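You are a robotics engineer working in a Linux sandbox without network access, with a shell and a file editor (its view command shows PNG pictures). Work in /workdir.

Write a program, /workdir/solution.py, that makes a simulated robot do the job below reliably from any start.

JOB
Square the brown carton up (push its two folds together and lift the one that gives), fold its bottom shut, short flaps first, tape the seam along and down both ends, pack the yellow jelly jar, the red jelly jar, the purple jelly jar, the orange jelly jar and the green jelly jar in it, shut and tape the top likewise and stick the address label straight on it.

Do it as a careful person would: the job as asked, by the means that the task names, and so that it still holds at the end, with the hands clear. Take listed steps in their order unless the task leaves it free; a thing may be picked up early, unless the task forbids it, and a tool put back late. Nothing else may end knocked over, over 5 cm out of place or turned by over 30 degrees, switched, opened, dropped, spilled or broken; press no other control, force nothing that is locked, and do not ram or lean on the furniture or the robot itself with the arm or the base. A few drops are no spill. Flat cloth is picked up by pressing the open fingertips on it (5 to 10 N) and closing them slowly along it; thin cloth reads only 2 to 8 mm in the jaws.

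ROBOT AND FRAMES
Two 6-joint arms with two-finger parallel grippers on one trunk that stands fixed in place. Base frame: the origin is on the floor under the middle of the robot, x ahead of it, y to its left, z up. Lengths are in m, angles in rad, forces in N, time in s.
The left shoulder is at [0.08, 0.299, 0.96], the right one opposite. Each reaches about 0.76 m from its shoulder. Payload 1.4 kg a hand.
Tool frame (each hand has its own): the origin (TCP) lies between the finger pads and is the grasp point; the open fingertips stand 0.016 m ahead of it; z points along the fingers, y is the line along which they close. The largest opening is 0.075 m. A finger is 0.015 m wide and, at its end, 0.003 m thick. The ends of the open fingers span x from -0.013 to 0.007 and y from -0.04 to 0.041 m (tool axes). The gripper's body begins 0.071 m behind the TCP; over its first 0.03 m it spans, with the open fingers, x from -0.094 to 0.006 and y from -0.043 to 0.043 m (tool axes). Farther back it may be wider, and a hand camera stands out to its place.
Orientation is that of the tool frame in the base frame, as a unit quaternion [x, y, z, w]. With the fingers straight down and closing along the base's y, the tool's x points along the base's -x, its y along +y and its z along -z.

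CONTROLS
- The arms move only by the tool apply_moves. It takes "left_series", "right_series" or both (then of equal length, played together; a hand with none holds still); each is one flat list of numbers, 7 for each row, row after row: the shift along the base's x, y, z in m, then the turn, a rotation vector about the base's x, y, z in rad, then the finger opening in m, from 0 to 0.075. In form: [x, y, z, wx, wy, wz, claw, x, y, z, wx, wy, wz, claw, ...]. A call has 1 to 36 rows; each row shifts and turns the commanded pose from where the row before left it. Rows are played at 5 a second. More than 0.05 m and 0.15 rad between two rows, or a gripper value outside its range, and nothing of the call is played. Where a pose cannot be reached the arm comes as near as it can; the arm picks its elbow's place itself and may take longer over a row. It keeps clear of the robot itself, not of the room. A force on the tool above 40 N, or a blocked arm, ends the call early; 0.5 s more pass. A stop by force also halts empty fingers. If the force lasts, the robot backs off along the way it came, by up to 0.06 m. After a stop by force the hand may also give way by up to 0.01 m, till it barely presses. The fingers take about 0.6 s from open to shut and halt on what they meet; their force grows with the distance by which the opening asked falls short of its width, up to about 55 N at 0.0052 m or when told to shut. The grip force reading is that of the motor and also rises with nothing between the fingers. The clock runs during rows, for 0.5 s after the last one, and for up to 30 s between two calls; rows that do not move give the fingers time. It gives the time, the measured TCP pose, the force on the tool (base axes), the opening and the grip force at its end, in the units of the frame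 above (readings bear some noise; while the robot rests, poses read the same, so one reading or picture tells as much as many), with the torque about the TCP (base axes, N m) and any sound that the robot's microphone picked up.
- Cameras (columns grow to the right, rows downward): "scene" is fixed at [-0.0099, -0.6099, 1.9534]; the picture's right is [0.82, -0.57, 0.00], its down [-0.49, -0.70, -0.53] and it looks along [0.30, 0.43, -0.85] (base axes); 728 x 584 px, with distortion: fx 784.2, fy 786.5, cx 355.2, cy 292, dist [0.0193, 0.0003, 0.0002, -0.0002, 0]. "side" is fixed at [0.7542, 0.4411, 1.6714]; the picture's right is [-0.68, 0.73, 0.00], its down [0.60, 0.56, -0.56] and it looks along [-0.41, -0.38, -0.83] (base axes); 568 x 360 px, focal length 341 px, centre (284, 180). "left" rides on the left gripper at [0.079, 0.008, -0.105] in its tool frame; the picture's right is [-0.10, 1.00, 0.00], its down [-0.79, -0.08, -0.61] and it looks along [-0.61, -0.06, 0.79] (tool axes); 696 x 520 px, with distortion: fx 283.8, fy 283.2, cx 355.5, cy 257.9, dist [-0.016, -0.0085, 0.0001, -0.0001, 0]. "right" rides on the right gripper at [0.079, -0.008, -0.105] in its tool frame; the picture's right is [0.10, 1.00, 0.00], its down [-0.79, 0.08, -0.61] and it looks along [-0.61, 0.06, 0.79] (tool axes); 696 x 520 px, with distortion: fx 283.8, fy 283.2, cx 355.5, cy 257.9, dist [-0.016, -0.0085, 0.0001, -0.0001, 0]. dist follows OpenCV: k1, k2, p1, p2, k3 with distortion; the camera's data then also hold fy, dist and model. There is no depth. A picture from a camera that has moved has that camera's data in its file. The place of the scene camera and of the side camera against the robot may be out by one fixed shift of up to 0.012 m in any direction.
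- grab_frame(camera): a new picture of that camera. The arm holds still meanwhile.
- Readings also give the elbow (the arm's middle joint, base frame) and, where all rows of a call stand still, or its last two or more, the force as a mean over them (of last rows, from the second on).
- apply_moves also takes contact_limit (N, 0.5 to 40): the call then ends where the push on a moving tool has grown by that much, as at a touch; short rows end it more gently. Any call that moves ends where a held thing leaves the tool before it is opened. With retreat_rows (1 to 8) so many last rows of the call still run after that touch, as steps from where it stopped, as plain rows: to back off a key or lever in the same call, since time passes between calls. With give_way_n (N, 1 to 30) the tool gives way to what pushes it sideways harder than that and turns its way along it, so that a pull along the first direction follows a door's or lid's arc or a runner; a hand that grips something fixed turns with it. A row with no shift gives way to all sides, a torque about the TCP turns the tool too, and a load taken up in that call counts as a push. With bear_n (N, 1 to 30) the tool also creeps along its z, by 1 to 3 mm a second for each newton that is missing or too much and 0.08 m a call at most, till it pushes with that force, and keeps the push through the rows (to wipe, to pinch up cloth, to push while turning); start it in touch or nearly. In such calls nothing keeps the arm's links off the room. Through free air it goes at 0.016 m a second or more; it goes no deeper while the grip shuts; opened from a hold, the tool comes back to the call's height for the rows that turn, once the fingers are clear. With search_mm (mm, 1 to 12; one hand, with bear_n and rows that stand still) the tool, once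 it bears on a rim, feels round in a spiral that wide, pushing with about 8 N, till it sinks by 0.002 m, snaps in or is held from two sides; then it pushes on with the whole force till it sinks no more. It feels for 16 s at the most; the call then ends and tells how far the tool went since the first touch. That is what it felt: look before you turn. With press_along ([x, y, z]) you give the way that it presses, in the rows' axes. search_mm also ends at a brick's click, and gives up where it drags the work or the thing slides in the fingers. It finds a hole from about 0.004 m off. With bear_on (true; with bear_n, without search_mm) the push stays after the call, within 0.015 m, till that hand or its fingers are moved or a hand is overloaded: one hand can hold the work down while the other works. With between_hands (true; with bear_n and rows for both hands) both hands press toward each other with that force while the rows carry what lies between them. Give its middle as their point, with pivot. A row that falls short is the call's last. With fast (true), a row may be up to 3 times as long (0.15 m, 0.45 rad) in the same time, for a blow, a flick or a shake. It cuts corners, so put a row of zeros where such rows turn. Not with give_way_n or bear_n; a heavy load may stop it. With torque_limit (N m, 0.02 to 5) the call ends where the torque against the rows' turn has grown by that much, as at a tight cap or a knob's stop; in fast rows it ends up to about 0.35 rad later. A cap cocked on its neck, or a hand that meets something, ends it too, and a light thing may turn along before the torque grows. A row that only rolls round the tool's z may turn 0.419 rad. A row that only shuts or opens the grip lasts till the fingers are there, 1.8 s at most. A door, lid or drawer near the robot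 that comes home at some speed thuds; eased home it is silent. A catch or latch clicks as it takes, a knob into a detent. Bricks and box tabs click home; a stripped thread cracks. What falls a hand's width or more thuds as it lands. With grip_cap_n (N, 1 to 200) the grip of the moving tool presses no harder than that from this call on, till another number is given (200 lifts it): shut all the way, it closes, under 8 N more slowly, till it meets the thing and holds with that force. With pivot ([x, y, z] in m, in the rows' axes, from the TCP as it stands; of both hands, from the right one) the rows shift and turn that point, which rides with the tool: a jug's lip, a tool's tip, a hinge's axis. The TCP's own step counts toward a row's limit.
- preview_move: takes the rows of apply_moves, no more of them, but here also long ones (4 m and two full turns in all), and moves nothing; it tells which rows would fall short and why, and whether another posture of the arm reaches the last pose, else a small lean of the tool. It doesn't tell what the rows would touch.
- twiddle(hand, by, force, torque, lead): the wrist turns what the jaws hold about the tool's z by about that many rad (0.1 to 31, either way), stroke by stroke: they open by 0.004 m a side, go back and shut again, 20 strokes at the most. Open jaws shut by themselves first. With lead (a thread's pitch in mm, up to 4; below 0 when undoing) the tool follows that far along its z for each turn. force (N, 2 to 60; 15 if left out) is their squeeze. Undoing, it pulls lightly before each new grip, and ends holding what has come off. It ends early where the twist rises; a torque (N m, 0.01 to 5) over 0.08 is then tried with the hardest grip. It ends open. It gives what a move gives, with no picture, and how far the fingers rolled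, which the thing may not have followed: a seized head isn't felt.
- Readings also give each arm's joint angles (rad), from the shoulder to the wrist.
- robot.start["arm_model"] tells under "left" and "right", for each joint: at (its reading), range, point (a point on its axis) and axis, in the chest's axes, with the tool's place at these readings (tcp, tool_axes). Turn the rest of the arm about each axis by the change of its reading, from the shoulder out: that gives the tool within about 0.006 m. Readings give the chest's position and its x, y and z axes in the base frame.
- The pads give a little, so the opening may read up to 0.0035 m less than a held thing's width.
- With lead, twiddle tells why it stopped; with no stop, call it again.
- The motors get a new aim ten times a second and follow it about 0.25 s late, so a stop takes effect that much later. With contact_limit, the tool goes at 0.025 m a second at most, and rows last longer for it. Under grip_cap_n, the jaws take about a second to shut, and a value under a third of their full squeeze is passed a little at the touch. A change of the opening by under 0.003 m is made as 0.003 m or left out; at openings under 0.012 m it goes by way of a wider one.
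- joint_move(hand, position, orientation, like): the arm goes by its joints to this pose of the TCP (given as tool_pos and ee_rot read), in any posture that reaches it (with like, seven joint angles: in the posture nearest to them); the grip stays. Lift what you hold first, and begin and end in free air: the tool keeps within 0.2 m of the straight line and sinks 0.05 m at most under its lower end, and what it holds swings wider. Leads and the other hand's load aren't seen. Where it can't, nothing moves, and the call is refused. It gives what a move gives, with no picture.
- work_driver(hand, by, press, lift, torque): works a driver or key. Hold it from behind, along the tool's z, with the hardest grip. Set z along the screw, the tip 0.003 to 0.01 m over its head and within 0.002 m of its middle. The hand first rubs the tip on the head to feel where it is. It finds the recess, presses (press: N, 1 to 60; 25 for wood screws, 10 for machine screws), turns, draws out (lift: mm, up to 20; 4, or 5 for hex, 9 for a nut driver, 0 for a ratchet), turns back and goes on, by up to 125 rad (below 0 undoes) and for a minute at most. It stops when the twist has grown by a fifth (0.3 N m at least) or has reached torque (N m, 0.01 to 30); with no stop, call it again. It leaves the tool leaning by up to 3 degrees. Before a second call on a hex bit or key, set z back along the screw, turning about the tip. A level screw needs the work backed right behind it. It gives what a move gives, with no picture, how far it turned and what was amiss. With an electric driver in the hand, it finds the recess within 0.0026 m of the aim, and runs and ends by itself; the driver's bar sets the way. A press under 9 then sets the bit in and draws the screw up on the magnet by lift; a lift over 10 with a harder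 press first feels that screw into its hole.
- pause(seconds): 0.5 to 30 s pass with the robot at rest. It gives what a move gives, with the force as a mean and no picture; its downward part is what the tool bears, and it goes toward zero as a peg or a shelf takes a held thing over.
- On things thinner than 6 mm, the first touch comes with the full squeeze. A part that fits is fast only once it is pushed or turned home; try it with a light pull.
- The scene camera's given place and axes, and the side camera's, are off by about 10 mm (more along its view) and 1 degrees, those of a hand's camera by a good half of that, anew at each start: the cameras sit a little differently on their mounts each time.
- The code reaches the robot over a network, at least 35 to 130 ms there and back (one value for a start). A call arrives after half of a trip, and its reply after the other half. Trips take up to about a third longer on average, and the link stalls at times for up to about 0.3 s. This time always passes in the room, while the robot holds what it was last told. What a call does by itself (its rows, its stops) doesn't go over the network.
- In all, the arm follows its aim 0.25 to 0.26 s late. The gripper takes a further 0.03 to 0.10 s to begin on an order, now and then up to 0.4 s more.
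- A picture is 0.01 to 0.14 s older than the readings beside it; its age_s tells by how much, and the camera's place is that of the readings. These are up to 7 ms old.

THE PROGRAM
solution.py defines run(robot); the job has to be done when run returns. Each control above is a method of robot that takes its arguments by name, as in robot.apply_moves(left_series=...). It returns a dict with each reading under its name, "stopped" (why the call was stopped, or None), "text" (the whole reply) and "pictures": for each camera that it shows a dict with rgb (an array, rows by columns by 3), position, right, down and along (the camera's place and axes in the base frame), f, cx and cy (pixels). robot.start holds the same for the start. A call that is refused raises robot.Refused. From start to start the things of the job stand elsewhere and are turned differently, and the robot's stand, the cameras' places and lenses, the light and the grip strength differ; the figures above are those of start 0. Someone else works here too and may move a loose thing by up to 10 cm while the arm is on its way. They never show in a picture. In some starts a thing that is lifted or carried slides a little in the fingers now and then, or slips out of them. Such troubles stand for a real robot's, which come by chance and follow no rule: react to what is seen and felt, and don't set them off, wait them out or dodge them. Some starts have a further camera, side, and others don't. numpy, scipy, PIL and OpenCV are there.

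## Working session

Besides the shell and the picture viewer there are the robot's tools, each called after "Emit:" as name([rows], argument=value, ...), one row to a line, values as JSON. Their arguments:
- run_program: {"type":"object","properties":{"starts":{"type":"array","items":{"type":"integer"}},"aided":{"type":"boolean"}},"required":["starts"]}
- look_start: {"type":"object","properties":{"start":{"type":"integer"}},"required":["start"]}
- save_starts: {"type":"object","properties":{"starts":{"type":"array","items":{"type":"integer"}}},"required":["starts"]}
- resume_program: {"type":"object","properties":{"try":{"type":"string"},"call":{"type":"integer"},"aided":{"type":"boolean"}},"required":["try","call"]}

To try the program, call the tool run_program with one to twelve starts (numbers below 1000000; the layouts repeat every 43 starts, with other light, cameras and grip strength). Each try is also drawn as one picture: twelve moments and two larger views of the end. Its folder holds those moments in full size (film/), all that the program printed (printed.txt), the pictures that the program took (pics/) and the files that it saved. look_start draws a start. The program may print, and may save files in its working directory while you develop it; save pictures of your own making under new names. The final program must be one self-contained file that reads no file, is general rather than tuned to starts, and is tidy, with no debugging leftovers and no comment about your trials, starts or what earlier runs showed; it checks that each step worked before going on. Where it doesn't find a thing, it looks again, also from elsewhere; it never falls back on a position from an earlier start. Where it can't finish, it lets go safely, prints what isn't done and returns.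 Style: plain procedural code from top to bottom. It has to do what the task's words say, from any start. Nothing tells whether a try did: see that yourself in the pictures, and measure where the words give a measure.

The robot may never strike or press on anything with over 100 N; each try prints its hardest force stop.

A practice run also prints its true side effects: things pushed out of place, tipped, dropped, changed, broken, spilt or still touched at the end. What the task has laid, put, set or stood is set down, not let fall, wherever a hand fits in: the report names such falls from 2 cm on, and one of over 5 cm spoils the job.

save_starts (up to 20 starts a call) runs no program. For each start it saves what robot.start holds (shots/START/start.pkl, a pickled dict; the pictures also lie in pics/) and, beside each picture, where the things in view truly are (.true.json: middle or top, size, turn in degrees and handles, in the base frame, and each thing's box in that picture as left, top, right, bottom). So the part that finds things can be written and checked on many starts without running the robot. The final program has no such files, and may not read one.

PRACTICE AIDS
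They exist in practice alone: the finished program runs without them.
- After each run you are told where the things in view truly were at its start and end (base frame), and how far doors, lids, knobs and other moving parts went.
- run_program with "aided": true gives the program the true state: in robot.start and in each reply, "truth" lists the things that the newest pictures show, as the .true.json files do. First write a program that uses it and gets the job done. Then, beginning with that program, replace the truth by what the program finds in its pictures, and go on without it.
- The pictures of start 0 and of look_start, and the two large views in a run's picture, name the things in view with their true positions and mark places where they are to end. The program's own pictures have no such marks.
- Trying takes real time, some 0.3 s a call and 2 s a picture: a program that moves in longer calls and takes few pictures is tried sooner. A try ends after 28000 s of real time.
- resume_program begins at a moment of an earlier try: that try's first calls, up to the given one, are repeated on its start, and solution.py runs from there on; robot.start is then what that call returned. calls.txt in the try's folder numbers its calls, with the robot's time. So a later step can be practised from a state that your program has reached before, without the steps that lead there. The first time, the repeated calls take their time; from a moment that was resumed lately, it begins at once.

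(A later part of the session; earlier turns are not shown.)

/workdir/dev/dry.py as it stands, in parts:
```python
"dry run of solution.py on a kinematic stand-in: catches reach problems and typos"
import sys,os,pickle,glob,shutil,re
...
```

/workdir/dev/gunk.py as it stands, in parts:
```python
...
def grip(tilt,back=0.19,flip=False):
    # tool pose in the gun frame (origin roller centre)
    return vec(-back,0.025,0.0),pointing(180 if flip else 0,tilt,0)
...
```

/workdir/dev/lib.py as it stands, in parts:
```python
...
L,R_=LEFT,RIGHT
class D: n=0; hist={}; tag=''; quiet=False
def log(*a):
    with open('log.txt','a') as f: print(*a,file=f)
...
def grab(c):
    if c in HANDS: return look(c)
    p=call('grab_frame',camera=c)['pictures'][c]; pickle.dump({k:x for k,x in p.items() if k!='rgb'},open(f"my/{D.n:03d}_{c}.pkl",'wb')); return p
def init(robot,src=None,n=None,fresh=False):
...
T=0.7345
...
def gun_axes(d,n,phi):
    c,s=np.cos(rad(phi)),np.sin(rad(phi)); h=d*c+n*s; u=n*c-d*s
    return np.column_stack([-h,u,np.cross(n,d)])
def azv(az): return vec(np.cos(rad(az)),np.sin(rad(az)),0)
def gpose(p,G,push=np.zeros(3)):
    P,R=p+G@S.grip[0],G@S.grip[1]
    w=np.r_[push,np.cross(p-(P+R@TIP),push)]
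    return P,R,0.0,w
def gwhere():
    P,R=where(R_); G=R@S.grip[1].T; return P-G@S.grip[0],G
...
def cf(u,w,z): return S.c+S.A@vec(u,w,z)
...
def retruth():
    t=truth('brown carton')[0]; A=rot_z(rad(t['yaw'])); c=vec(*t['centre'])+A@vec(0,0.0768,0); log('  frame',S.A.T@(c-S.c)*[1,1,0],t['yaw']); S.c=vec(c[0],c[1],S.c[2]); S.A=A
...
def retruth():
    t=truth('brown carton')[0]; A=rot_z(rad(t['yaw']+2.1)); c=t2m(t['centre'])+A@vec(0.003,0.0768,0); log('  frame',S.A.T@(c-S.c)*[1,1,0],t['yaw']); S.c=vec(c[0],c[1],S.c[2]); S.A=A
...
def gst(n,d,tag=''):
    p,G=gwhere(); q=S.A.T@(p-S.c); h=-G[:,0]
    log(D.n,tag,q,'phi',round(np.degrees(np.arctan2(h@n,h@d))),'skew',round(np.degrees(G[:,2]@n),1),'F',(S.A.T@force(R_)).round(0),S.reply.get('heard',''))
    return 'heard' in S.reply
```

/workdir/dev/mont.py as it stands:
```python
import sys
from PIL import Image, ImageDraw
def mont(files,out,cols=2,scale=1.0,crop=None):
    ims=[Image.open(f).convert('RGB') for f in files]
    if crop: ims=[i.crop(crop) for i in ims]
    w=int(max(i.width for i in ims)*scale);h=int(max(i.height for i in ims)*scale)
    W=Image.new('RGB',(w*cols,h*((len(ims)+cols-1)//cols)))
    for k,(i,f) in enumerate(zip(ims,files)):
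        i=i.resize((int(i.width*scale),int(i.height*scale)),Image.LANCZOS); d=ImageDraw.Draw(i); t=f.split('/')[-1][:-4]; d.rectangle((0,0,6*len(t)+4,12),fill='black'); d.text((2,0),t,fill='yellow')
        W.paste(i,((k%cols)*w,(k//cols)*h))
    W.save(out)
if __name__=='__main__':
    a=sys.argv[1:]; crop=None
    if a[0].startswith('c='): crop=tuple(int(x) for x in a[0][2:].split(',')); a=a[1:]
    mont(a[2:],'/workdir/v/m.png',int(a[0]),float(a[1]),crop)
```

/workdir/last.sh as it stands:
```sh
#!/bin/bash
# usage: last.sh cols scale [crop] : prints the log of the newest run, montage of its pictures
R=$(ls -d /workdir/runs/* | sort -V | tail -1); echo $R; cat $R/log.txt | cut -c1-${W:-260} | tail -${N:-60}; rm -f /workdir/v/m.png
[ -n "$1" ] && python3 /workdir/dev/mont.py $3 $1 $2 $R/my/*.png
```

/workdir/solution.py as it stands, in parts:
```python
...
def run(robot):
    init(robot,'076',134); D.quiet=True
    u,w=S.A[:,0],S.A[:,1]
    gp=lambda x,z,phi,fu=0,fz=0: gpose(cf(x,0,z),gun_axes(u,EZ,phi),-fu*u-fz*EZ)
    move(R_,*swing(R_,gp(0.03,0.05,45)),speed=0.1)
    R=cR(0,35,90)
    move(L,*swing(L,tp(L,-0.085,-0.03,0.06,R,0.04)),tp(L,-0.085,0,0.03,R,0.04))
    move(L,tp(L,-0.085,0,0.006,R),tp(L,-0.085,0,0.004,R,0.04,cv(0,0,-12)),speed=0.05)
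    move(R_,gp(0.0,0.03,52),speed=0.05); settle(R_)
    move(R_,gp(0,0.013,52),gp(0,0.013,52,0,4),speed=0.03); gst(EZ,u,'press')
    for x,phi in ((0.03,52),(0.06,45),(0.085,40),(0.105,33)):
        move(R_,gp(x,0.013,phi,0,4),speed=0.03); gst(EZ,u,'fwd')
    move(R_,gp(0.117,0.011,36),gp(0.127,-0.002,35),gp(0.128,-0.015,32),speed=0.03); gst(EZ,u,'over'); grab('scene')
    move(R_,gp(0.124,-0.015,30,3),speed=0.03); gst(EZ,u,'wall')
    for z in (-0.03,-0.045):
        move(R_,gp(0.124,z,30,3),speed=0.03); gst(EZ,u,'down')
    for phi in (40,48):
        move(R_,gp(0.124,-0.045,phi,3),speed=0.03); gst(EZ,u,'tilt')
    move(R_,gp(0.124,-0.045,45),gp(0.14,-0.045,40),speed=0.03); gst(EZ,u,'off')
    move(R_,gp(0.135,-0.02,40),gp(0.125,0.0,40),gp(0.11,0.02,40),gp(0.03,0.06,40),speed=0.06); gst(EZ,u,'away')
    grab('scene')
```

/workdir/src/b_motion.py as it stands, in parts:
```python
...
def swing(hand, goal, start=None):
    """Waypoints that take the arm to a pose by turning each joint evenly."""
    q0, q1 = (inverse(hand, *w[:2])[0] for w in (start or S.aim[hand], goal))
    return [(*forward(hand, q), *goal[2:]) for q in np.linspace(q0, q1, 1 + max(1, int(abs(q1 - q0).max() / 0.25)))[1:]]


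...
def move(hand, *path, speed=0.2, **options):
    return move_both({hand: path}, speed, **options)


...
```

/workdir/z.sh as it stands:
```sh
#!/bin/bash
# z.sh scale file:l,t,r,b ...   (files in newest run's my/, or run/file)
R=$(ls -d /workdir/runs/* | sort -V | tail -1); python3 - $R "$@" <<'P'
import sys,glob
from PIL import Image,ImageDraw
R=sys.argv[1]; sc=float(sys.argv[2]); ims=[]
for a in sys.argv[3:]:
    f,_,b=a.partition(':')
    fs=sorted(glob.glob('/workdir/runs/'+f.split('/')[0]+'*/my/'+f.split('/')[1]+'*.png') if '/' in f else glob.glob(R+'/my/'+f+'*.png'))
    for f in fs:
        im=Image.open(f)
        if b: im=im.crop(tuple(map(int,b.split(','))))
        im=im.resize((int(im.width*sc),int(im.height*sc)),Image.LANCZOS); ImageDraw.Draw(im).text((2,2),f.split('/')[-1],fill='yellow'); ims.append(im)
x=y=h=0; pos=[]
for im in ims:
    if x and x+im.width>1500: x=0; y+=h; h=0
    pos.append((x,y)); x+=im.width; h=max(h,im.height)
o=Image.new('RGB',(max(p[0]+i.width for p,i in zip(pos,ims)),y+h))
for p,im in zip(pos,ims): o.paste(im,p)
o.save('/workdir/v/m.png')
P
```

Emit:
resume_program(try="runs/076_start17", call=134)

```text
start 17: the program ran to its end; ended at 264 s after 24 calls; force stops 0; side effects: pc carton back bottom is still touched; pc gun is still touched; picture: runs/077_start17/film.png
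truly, at the start (base frame, m): brown carton middle [0.445, 0.085, 0.742], turned -90.0 degrees; jelly jar middle [0.331, 0.439, 0.772], turned 65.0 degrees; brown carton inside top [0.4, 0.085, 0.818], turned -90.0 degrees; jelly jar middle [0.409, 0.342, 0.772], turned -115.0 degrees; jelly jar middle [0.426, 0.441, 0.772], turned -154.0 degrees; jelly jar middle [0.51, -0.43, 0.772], turned -110.0 degrees; jelly jar middle [0.369, -0.496, 0.772], turned 27.0 degrees; address label middle [0.54, 0.305, 0.815], turned -90.0 degrees; red tape gun middle [0.489, -0.303, 0.769], turned 5.0 degrees; parcel twine middle [0.61, -0.49, 0.778], turned -90.0 degrees; brown carton right bottom flap middle [0.36, -0.1, 0.744], turned to -0.0 degrees (shut 90.0, open 0.0); gift tag box middle [0.57, 0.535, 0.755], turned -82.0 degrees; brown carton right wall middle [0.445, -0.1, 0.744], turned to 2.0 degrees (shut 90.0, open 0.0); brown carton back bottom flap middle [0.356, -0.065, 0.751], turned to 0.0 degrees (shut 90.0, open 0.0); brown carton back wall middle [0.445, -0.065, 0.751], turned to 178.0 degrees (shut 90.0, open 0.0); label feeder middle [0.566, 0.305, 0.777], turned -90.0 degrees
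truly, at the end (base frame, m): brown carton middle [0.465, 0.08, 0.866], turned 179.0 degrees; jelly jar middle [0.331, 0.439, 0.772], turned 65.0 degrees; brown carton inside top [0.464, 0.003, 0.911], turned 179.0 degrees; jelly jar middle [0.409, 0.342, 0.772], turned -115.0 degrees; jelly jar middle [0.426, 0.441, 0.772], turned -154.0 degrees; jelly jar middle [0.51, -0.43, 0.772], turned -110.0 degrees; jelly jar middle [0.369, -0.496, 0.772], turned 27.0 degrees; address label middle [0.54, 0.305, 0.815], turned -90.0 degrees; brown carton left bottom flap middle [0.536, 0.003, 0.913], turned to 90.0 degrees (shut 90.0, open 0.0); brown carton back bottom flap middle [0.461, -0.036, 0.917], turned to 90.3 degrees (shut 90.0, open 0.0); brown carton left wall middle [0.574, 0.002, 0.866], turned to 88.9 degrees (shut 90.0, open 0.0); red tape gun middle [0.352, -0.089, 1.109], turned 22.0 degrees; brown carton front bottom flap middle [0.464, 0.042, 0.917], turned to 90.2 degrees (shut 90.0, open 0.0); brown carton back wall middle [0.46, -0.074, 0.866], turned to 91.1 degrees (shut 90.0, open 0.0); brown carton right bottom flap middle [0.389, 0.003, 0.913], turned to 90.0 degrees (shut 90.0, open 0.0); brown carton left top flap middle [0.575, 0.002, 0.782], turned to -1.3 degrees (shut 90.0, open 0.0)
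truly, parts that move: brown carton right bottom flap turns from 90 (shut) to 0 (open) degrees: -0 at the start, -0 to 90 on the way, 90 at the end; brown carton right wall turns from 90 (shut) to 0 (open) degrees: 2 at the start, 2 to 88.9 on the way, 88.9 at the end; brown carton back bottom flap turns from 90 (shut) to 0 (open) degrees: 0 at the start, 0 to 90.3 on the way, 90.3 at the end; brown carton back wall turns from 90 (shut) to 0 (open) degrees: 178 at the start, 91.1 to 178 on the way, 91.1 at the end; brown carton left wall turns from 90 (shut) to 0 (open) degrees: 88.9 at the start, 88.9 to 88.9 on the way, 88.9 at the end; brown carton front bottom flap turns from 90 (shut) to 0 (open) degrees: 90.3 at the start, 90.2 to 90.3 on the way, 90.2 at the end; brown carton left bottom flap turns from 90 (shut) to 0 (open) degrees: 90 at the start, 90 to 90 on the way, 90 at the end; brown carton left top flap turns from 90 (shut) to 0 (open) degrees: -1.3 at the start, -1.3 to -1.3 on the way, -1.3 at the end
```

```bash
cd /workdir; W=150 ./last.sh; ./z.sh 2.5 '*scene:220,200,500,440'
```

```text
/workdir/runs/077_start17
144 press [ 0.    -0.002  0.015] phi 52 skew -0.3 F [-0.  1.  0.] 
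145 fwd [ 0.026 -0.004  0.015] phi 51 skew 0.1 F [-2.  0.  0.] 
146 fwd [ 0.058 -0.002  0.016] phi 44 skew 0.4 F [-3.  1.  0.] 
147 fwd [ 0.082 -0.003  0.017] phi 39 skew 0.2 F [-1. -0.  0.] 
148 fwd [ 0.101 -0.002  0.018] phi 32 skew 0.3 F [-1. -2. -0.] 
  !reserve right -0.03 [-0.12 -0.08  2.23  1.57  1.27  0.13]
149 over [ 0.126 -0.003 -0.011] phi 31 skew 0.4 F [-1.  3. -3.] 
151 wall [ 0.119  0.    -0.009] phi 28 skew 0.6 F [ 3. -1. -4.] 
152 down [ 0.118  0.002 -0.022] phi 28 skew 0.8 F [ 4. -3. -4.] 
153 down [ 0.118  0.002 -0.037] phi 28 skew 0.8 F [ 3.  0. -2.] 
154 tilt [ 0.118  0.002 -0.039] phi 38 skew -0.1 F [ 3.  0. -5.] 
155 tilt [ 0.119 -0.    -0.038] phi 46 skew -0.0 F [ 6.  0. -6.] 
156 off [ 0.138 -0.003 -0.042] phi 39 skew 0.4 F [-2.  4. -4.] 
  !reserve right -0.02 [-0.06 -0.06  2.05  1.56  1.26  0.4 ]
157 away [ 0.031 -0.001  0.065] phi 39 skew 0.0 F [ 2.  0. -5.] 
```

View /workdir/v/m.png

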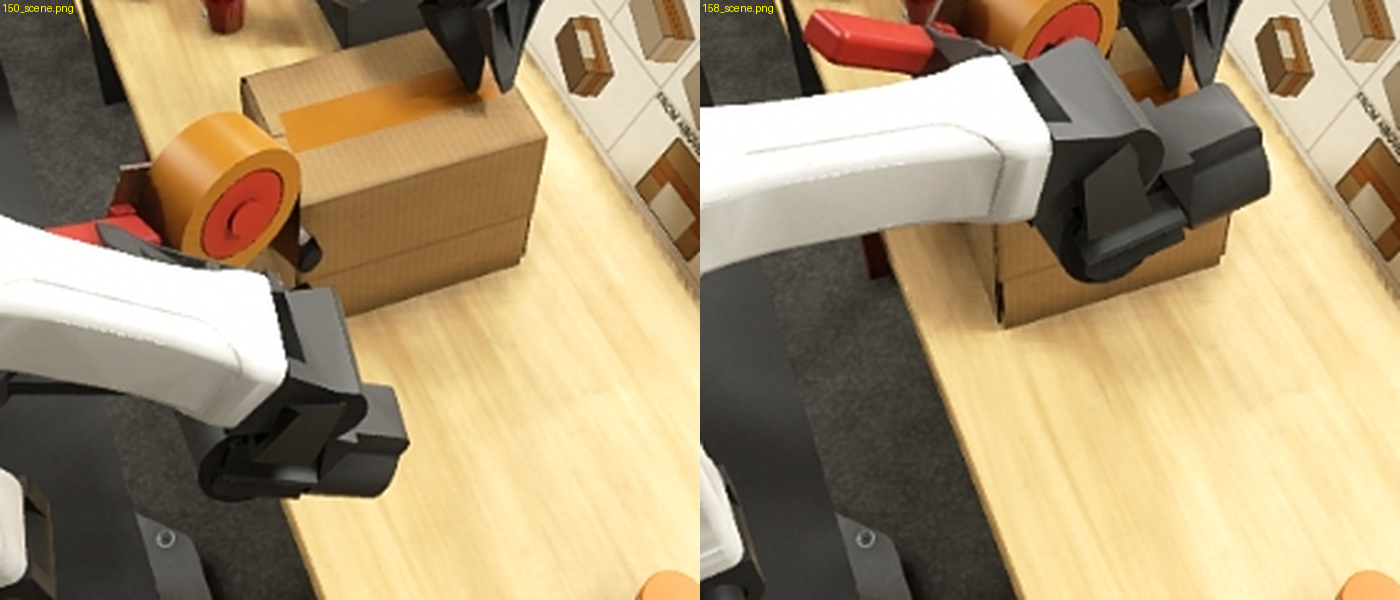

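```bash
cd /workdir; python3 - <<'E'
s=open('solution.py').read()
s=s.replace("    move(R_,*swing(R_,gp(0.03,0.05,45)),speed=0.1)\n","""    move(R_,gpose(gwhere()[0]+vec(-0.03,0,0.09),gun_axes(azv(54),EZ,150)),speed=0.1)
    path=swing(R_,gp(0.03,0.13,25)); log('!',[round(float((w[0]-w[1]@S.grip[1].T@S.grip[0])[2]),2) for w in path])
    move(R_,*path,gp(0.03,0.05,45),speed=0.1); retruth() if S.reply['truth'] else 0
""")
open('solution.py','w').write(s)
E
python3 dev/dry.py
```

```text
! [1.04, 1.05, 1.06, 1.06, 1.06, 1.06, 1.05, 1.04, 1.04]
  !reserve right -0.03 [-0.12 -0.08  2.23  1.57  1.27  0.13]
  !reserve right -0.02 [-0.06 -0.06  2.05  1.56  1.26  0.4 ]
dry: calls 157 time 45
```

Emit:
resume_program(try="runs/076_start17", call=134, aided=true)

```text
start 17: the program ran to its end; ended at 265 s after 24 calls; force stops 0; side effects: pc carton front bottom is still touched; pc gun is still touched; picture: runs/078_start17/film.png
truly, at the start (base frame, m): brown carton middle [0.445, 0.085, 0.742], turned -90.0 degrees; jelly jar middle [0.331, 0.439, 0.772], turned 65.0 degrees; brown carton inside top [0.4, 0.085, 0.818], turned -90.0 degrees; jelly jar middle [0.409, 0.342, 0.772], turned -115.0 degrees; jelly jar middle [0.426, 0.441, 0.772], turned -154.0 degrees; jelly jar middle [0.51, -0.43, 0.772], turned -110.0 degrees; jelly jar middle [0.369, -0.496, 0.772], turned 27.0 degrees; address label middle [0.54, 0.305, 0.815], turned -90.0 degrees; red tape gun middle [0.489, -0.303, 0.769], turned 5.0 degrees; parcel twine middle [0.61, -0.49, 0.778], turned -90.0 degrees; brown carton right bottom flap middle [0.36, -0.1, 0.744], turned to -0.0 degrees (shut 90.0, open 0.0); gift tag box middle [0.57, 0.535, 0.755], turned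 -82.0 degrees; brown carton right wall middle [0.445, -0.1, 0.744], turned to 2.0 degrees (shut 90.0, open 0.0); brown carton back bottom flap middle [0.356, -0.065, 0.751], turned to 0.0 degrees (shut 90.0, open 0.0); brown carton back wall middle [0.445, -0.065, 0.751], turned to 178.0 degrees (shut 90.0, open 0.0); label feeder middle [0.566, 0.305, 0.777], turned -90.0 degrees
truly, at the end (base frame, m): brown carton middle [0.436, 0.013, 0.866], turned -159.0 degrees; jelly jar middle [0.331, 0.439, 0.772], turned 65.0 degrees; brown carton inside top [0.464, -0.058, 0.911], turned -159.0 degrees; jelly jar middle [0.409, 0.342, 0.772], turned -115.0 degrees; jelly jar middle [0.426, 0.441, 0.772], turned -154.0 degrees; jelly jar middle [0.51, -0.43, 0.772], turned -110.0 degrees; jelly jar middle [0.369, -0.496, 0.772], turned 27.0 degrees; address label middle [0.54, 0.305, 0.815], turned -90.0 degrees; brown carton left bottom flap middle [0.531, -0.031, 0.913], turned to 90.0 degrees (shut 90.0, open 0.0); brown carton left wall middle [0.567, -0.018, 0.866], turned to 88.9 degrees (shut 90.0, open 0.0); red tape gun middle [0.353, -0.091, 1.105], turned 22.0 degrees; brown carton front bottom flap middle [0.45, -0.022, 0.917], turned to 90.3 degrees (shut 90.0, open 0.0); brown carton back bottom flap middle [0.476, -0.095, 0.917], turned to 89.9 degrees (shut 90.0, open 0.0); brown carton back wall middle [0.49, -0.131, 0.866], turned to 91.1 degrees (shut 90.0, open 0.0); brown carton right bottom flap middle [0.395, -0.086, 0.913], turned to 90.0 degrees (shut 90.0, open 0.0); brown carton left top flap middle [0.568, -0.017, 0.782], turned to -1.3 degrees (shut 90.0, open 0.0)
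truly, parts that move: brown carton right bottom flap turns from 90 (shut) to 0 (open) degrees: -0 at the start, -0 to 90 on the way, 90 at the end; brown carton right wall turns from 90 (shut) to 0 (open) degrees: 2 at the start, 2 to 88.9 on the way, 88.9 at the end; brown carton back bottom flap turns from 90 (shut) to 0 (open) degrees: 0 at the start, 0 to 89.9 on the way, 89.9 at the end; brown carton back wall turns from 90 (shut) to 0 (open) degrees: 178 at the start, 91.1 to 178 on the way, 91.1 at the end; brown carton front bottom flap turns from 90 (shut) to 0 (open) degrees: 90.3 at the start, 90.3 to 90.3 on the way, 90.3 at the end; brown carton left bottom flap turns from 90 (shut) to 0 (open) degrees: 90 at the start, 90 to 90 on the way, 90 at the end; brown carton front top flap turns from 90 (shut) to 0 (open) degrees: -0.1 at the start, -0.1 to -0.1 on the way, -0.1 at the end; brown carton left wall turns from 90 (shut) to 0 (open) degrees: 88.9 at the start, 88.9 to 88.9 on the way, 88.9 at the end
```

```bash
cd /workdir; W=150 ./last.sh; ./z.sh 2.5 '*scene:220,200,500,440'
```

```text
/workdir/runs/078_start17
! [1.03, 1.04, 1.05, 1.06, 1.06, 1.05, 1.04, 1.04, 1.04]
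  frame [ 0.  0. -0.] -159.0
144 press [-0.001  0.     0.016] phi 52 skew -0.1 F [-3.  2.  2.] rip
145 fwd [ 0.024 -0.003  0.015] phi 51 skew 0.2 F [-2.  1.  1.] rip
146 fwd [ 0.054 -0.003  0.016] phi 44 skew 0.1 F [-2.  3.  1.] rip, rip
147 fwd [ 0.078 -0.     0.016] phi 38 skew 0.6 F [-2.  0.  1.] rip
148 fwd [0.098 0.    0.018] phi 31 skew 0.6 F [-2.  2.  1.] rip
  !reserve right -0.03 [-0.12 -0.08  2.23  1.57  1.27  0.13]
149 over [ 0.126 -0.002 -0.012] phi 31 skew -0.1 F [-1. -1. -3.] 
151 wall [ 0.122 -0.002 -0.014] phi 29 skew 0.4 F [ 1. -2. -2.] 
152 down [ 0.122 -0.002 -0.028] phi 29 skew -0.0 F [ 2.  4. -4.] 
153 down [ 0.122 -0.002 -0.041] phi 29 skew -0.0 F [ 3.  0. -3.] 
154 tilt [ 0.121 -0.    -0.042] phi 39 skew -0.7 F [ 4. -0. -6.] 
155 tilt [ 0.12  -0.001 -0.039] phi 47 skew -0.9 F [ 5. -3. -5.] 
156 off [ 0.138 -0.002 -0.045] phi 40 skew 0.2 F [-2.  0. -4.] 
  !reserve right -0.02 [-0.06 -0.06  2.05  1.56  1.26  0.4 ]
157 away [0.032 0.001 0.06 ] phi 40 skew 0.0 F [ 2. -2. -6.] snap
```

View /workdir/v/m.png

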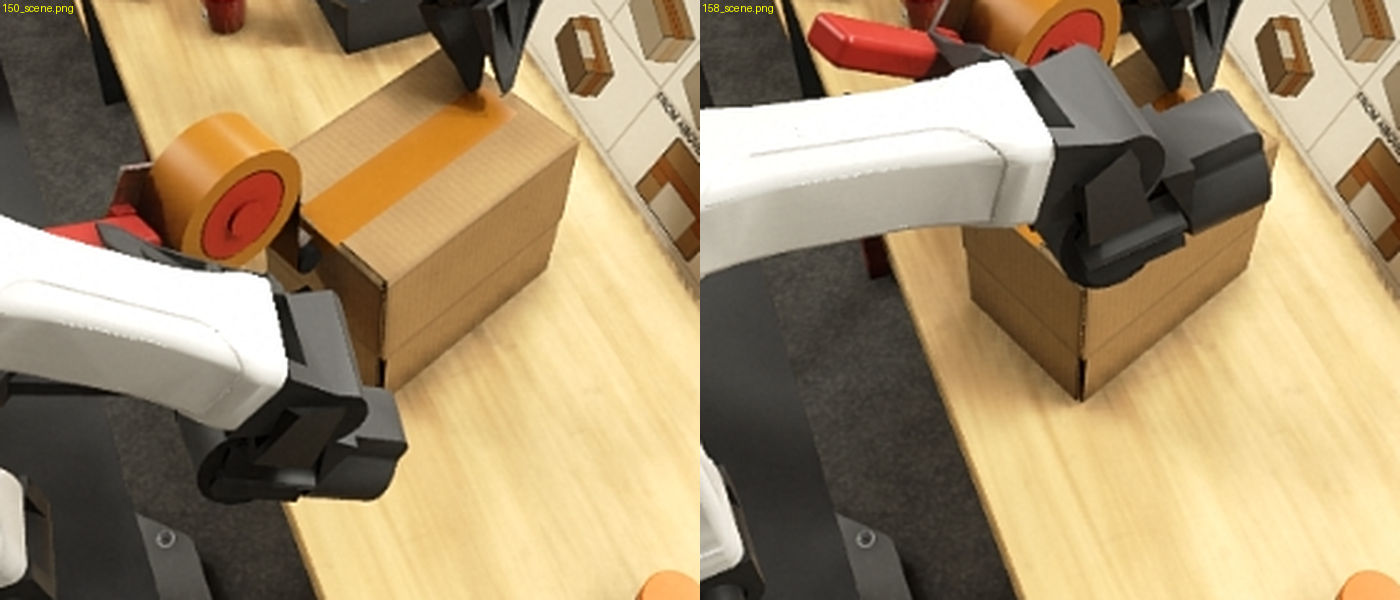

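```bash
cd /workdir; for r in 053 054 055 056 057 058; do echo $r $(grep -c heard runs/$r*/log.txt); grep -h roller runs/$r*/log.txt | sed 's/ga \[\([^]]*\)\] gn \[[^]]*\]/ga[\1]/; s/  */ /g' | cut -c8-100 | awk '{printf "%s | ", $0}'; echo; done
```

```text
053 0
 [ 0.15 -0.002 -0.049] ga[-0.58 -0. -0.82] F [ 0.7 2.5 -5.9] |  [ 0.127 -0.007 -0.054] ga[-0.57 -0.02 -0.82] F [ 5. -0.4 -4.8] |  [ 0.126 -0.008 -0.048] ga[-0.57 -0.02 -0.82] F [ 4. 0.3 -6.8] |  [ 0.125 -0.007 -0.041] ga[-0.57 -0.02 -0.82] F [ 5.4 1.1 -6. ] |  [ 0.123 -0.008 -0.036] ga[-0.58 -0.02 -0.82] F [ 4.8 0. -6.3] |  [ 0.118 -0.001 -0.017] ga[-0.61 0. -0.8 ] F [ 3.1 -2.9 -2.2] |  [0.08 0.008 0.047] ga[-0.75 0.04 -0.66] F [ 2. 3.3 -5.8] |  [0.084 0.008 0.048] ga[-0.74 0.04 -0.68] F [ 1.4 2.2 -7.6] | 
054 0
 6 [ 0.128 -0.009 -0.057] ga[-0.56 -0.03 -0.83] F [ 6.4 -1.6 -3.9] |  [ 0.148 -0.001 -0.039] ga[-0.57 -0. -0.82] F [-1. 1.4 -3.4] |  9 [ 0.125 -0.011 -0.053] ga[-0.57 -0.04 -0.82] F [11.1 -0.8 -3.5] |  [ 0.148 -0.002 -0.038] ga[-0.57 -0.01 -0.82] F [-1. 2.6 -5.8] |  12 [ 0.12 -0.013 -0.05 ] ga[-0.59 -0.04 -0.8 ] F [12.8 -1.2 -3.2] |  [ 0.147 -0.002 -0.037] ga[-0.57 -0.01 -0.82] F [-1.9 0.8 -4.3] | 
055 1
 [ 0.113 -0.012 0.012] ga[-0.75 -0.03 -0.66] F [-4.3 4.3 -6.5] |  [ 0.094 -0.028 0.054] ga[-0.84 -0.08 -0.53] F [-4.2 6.6 -7.9] | 
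056 0
 8 [ 0.124 -0.016 -0.062] ga[-0.81 -0.05 -0.59] F [ 7.7 -1.5 -5.2] |  8 [ 0.127 -0.006 -0.02 ] ga[-0.58 -0.02 -0.82] F [10.7 -0.7 -3. ] |  8 [ 0.125 -0.011 -0.043] ga[-0.56 -0.03 -0.83] F [ 7. 0.7 -6.1] |  8 [ 0.121 -0.018 -0.048] ga[-0.81 -0.06 -0.58] F [ 7.1 0.8 -5.9] |  8 [ 0.121 -0.018 -0.015] ga[-0.7 -0.06 -0.71] F [ 7.5 1.8 -5. ] | 
057 0
 6 [ 0.129 -0.011 -0.052] ga[-0.62 -0.07 -0.78] F [ 6. 0.4 -5.9] |  6 [ 0.133 -0.008 -0.056] ga[-0.61 -0.09 -0.79] F [ 6.1 -2.8 -3.3] |  6 [ 0.135 -0.008 -0.058] ga[-0.59 -0.13 -0.8 ] F [ 6.5 0. -5.1] |  6 [ 0.137 -0.007 -0.059] ga[-0.58 -0.16 -0.8 ] F [ 7.3 0.1 -5.7] |  6 [ 0.123 -0.009 -0.045] ga[-0.64 0.02 -0.77] F [ 5.2 0.2 -5.2] | 
058 0
 6 [ 0.128 -0.009 -0.058] ga[-0.63 -0.05 -0.78] F [ 7.9 -0.4 -4.4] |  6 [ 0.128 -0.009 -0.046] ga[-0.62 -0.05 -0.78] F [ 5.5 1.6 -5.1] |  6 [ 0.128 -0.01 -0.021] ga[-0.62 -0.06 -0.78] F [ 5.6 0.7 -6.1] | 
```

```bash
cd /workdir; cat > solution.py <<'E'
import sys; sys.path.insert(0,'/workdir/dev')
from lib import *
@main
def run(robot):
    init(robot,'075',147); D.quiet=True
    u,w=S.A[:,0],S.A[:,1]
    gp=lambda x,y,z,phi,f=0: gpose(cf(x,y,z),gun_axes(EZ,u,phi),-f*u)
    move(R_,gp(0.14,0,0.0,38),gp(0.12,0.0,0.035,40),speed=0.04); gst(u,EZ)
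    grab('scene')
    move(R_,gp(0.07,0,0.05,42),speed=0.04); gst(u,EZ)
    grab('scene')
E
python3 dev/dry.py
```

```text
dry: calls 151 time 4
```

Emit:
resume_program(try="runs/075_start17", call=147)

```text
start 17: the program ran to its end; ended at 235 s after 4 calls; force stops 0; side effects: pc carton front bottom is still touched; pc gun is still touched; picture: runs/079_start17/film.png
truly, at the start (base frame, m): brown carton middle [0.445, 0.085, 0.742], turned -90.0 degrees; jelly jar middle [0.331, 0.439, 0.772], turned 65.0 degrees; brown carton inside top [0.4, 0.085, 0.818], turned -90.0 degrees; jelly jar middle [0.409, 0.342, 0.772], turned -115.0 degrees; jelly jar middle [0.426, 0.441, 0.772], turned -154.0 degrees; jelly jar middle [0.51, -0.43, 0.772], turned -110.0 degrees; jelly jar middle [0.369, -0.496, 0.772], turned 27.0 degrees; address label middle [0.54, 0.305, 0.815], turned -90.0 degrees; red tape gun middle [0.489, -0.303, 0.769], turned 5.0 degrees; parcel twine middle [0.61, -0.49, 0.778], turned -90.0 degrees; brown carton right bottom flap middle [0.36, -0.1, 0.744], turned to -0.0 degrees (shut 90.0, open 0.0); gift tag box middle [0.57, 0.535, 0.755], turned -82.0 degrees; brown carton right wall middle [0.445, -0.1, 0.744], turned to 2.0 degrees (shut 90.0, open 0.0); brown carton back bottom flap middle [0.356, -0.065, 0.751], turned to 0.0 degrees (shut 90.0, open 0.0); brown carton back wall middle [0.445, -0.065, 0.751], turned to 178.0 degrees (shut 90.0, open 0.0); label feeder middle [0.566, 0.305, 0.777], turned -90.0 degrees
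truly, at the end (base frame, m): brown carton middle [0.365, 0.08, 0.866], turned -127.0 degrees; jelly jar middle [0.331, 0.439, 0.772], turned 65.0 degrees; brown carton inside top [0.427, 0.034, 0.911], turned -127.0 degrees; jelly jar middle [0.409, 0.342, 0.772], turned -115.0 degrees; jelly jar middle [0.426, 0.441, 0.772], turned -154.0 degrees; jelly jar middle [0.51, -0.43, 0.772], turned -110.0 degrees; jelly jar middle [0.369, -0.496, 0.772], turned 27.0 degrees; address label middle [0.54, 0.305, 0.815], turned -90.0 degrees; brown carton left bottom flap middle [0.469, 0.093, 0.913], turned to 90.0 degrees (shut 90.0, open 0.0); brown carton front bottom flap middle [0.396, 0.057, 0.917], turned to 90.3 degrees (shut 90.0, open 0.0); brown carton back bottom flap middle [0.456, 0.009, 0.917], turned to 89.8 degrees (shut 90.0, open 0.0); red tape gun middle [0.298, -0.134, 1.044], turned 47.0 degrees; brown carton left wall middle [0.493, 0.123, 0.866], turned to 88.9 degrees (shut 90.0, open 0.0); brown carton back wall middle [0.487, -0.014, 0.866], turned to 91.1 degrees (shut 90.0, open 0.0); brown carton right bottom flap middle [0.382, -0.026, 0.913], turned to 90.0 degrees (shut 90.0, open 0.0); brown carton left top flap middle [0.493, 0.123, 0.782], turned to -1.3 degrees (shut 90.0, open 0.0)
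truly, parts that move: brown carton right bottom flap turns from 90 (shut) to 0 (open) degrees: -0 at the start, -0 to 90 on the way, 90 at the end; brown carton right wall turns from 90 (shut) to 0 (open) degrees: 2 at the start, 2 to 2 on the way, 2 at the end; brown carton back bottom flap turns from 90 (shut) to 0 (open) degrees: 0 at the start, 0 to 89.9 on the way, 89.8 at the end; brown carton back wall turns from 90 (shut) to 0 (open) degrees: 178 at the start, 91.1 to 178 on the way, 91.1 at the end; brown carton left bottom flap turns from 90 (shut) to 0 (open) degrees: 90 at the start, 90 to 90 on the way, 90 at the end; brown carton front bottom flap turns from 90 (shut) to 0 (open) degrees: 90.3 at the start, 90.3 to 90.3 on the way, 90.3 at the end; brown carton left wall turns from 90 (shut) to 0 (open) degrees: 88.9 at the start, 88.9 to 88.9 on the way, 88.9 at the end; brown carton left top flap turns from 90 (shut) to 0 (open) degrees: -1.3 at the start, -1.3 to -1.3 on the way, -1.3 at the end
```

```bash
cd /workdir; W=150 ./last.sh; ./z.sh 3.5 '*scene:270,250,410,390' '066/145:270,250,410,390'
```

```text
/workdir/runs/079_start17
148  [ 0.084 -0.014  0.05 ] phi 49 skew -0.1 F [-1.  4. -8.] 
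150  [ 0.067 -0.003  0.05 ] phi 43 skew -0.5 F [ 2.  1. -5.] 
```

View /workdir/v/m.png

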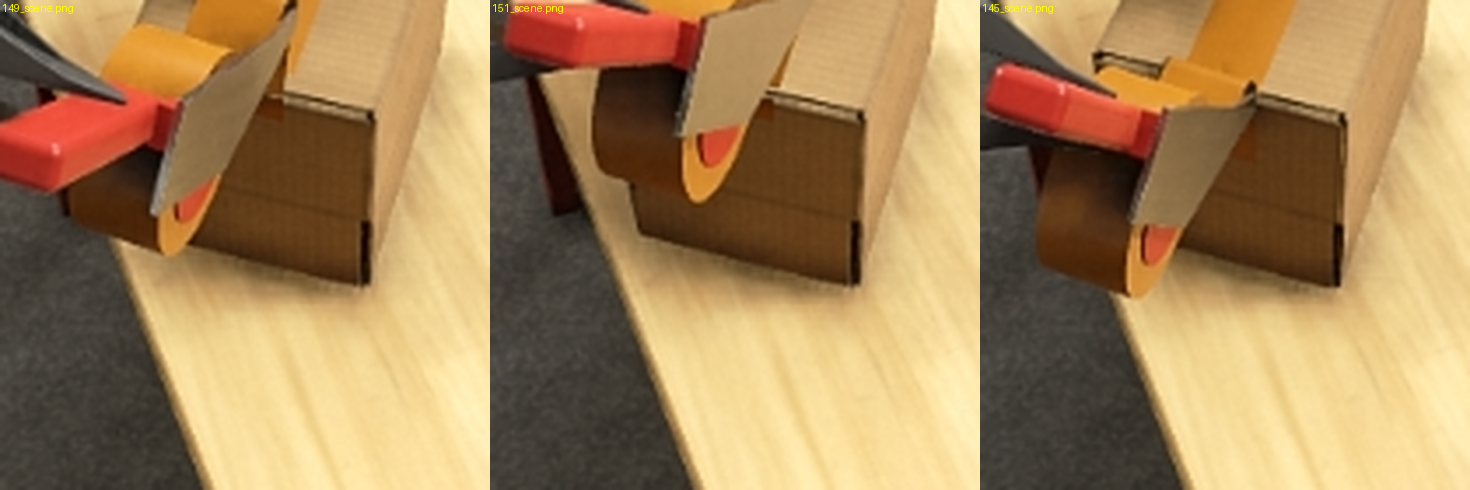

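```bash
cd /workdir && ls runs | tail -20 && wc -l src/*.py dev/*.py solution.py
```

```text
060_start17
061_start17
062_start17
063_start17
064_start17
065_start17
066_start17
067_start17
068_start17
069_start17
070_start17
071_start17
072_start17
073_start17
074_start17
075_start17
076_start17
077_start17
078_start17
079_start17
  238 src/a_base.py
  218 src/b_motion.py
   65 dev/ba.py
   69 dev/ba3.py
   22 dev/cam.py
   31 dev/dry.py
   33 dev/fit.py
   48 dev/gauge.py
   62 dev/geo.py
   22 dev/gunk.py
   44 dev/kin.py
   15 dev/kp.py
  174 dev/lib.py
   93 dev/lib0.py
   15 dev/mont.py
   27 dev/ortho.py
   13 dev/resid.py
   33 dev/search1.py
    8 dev/t.py
   16 dev/t1.py
   19 dev/t2.py
   11 dev/t3.py
   14 dev/t4.py
   28 dev/t5.py
   14 dev/t6.py
   11 solution.py
 1343 total
```

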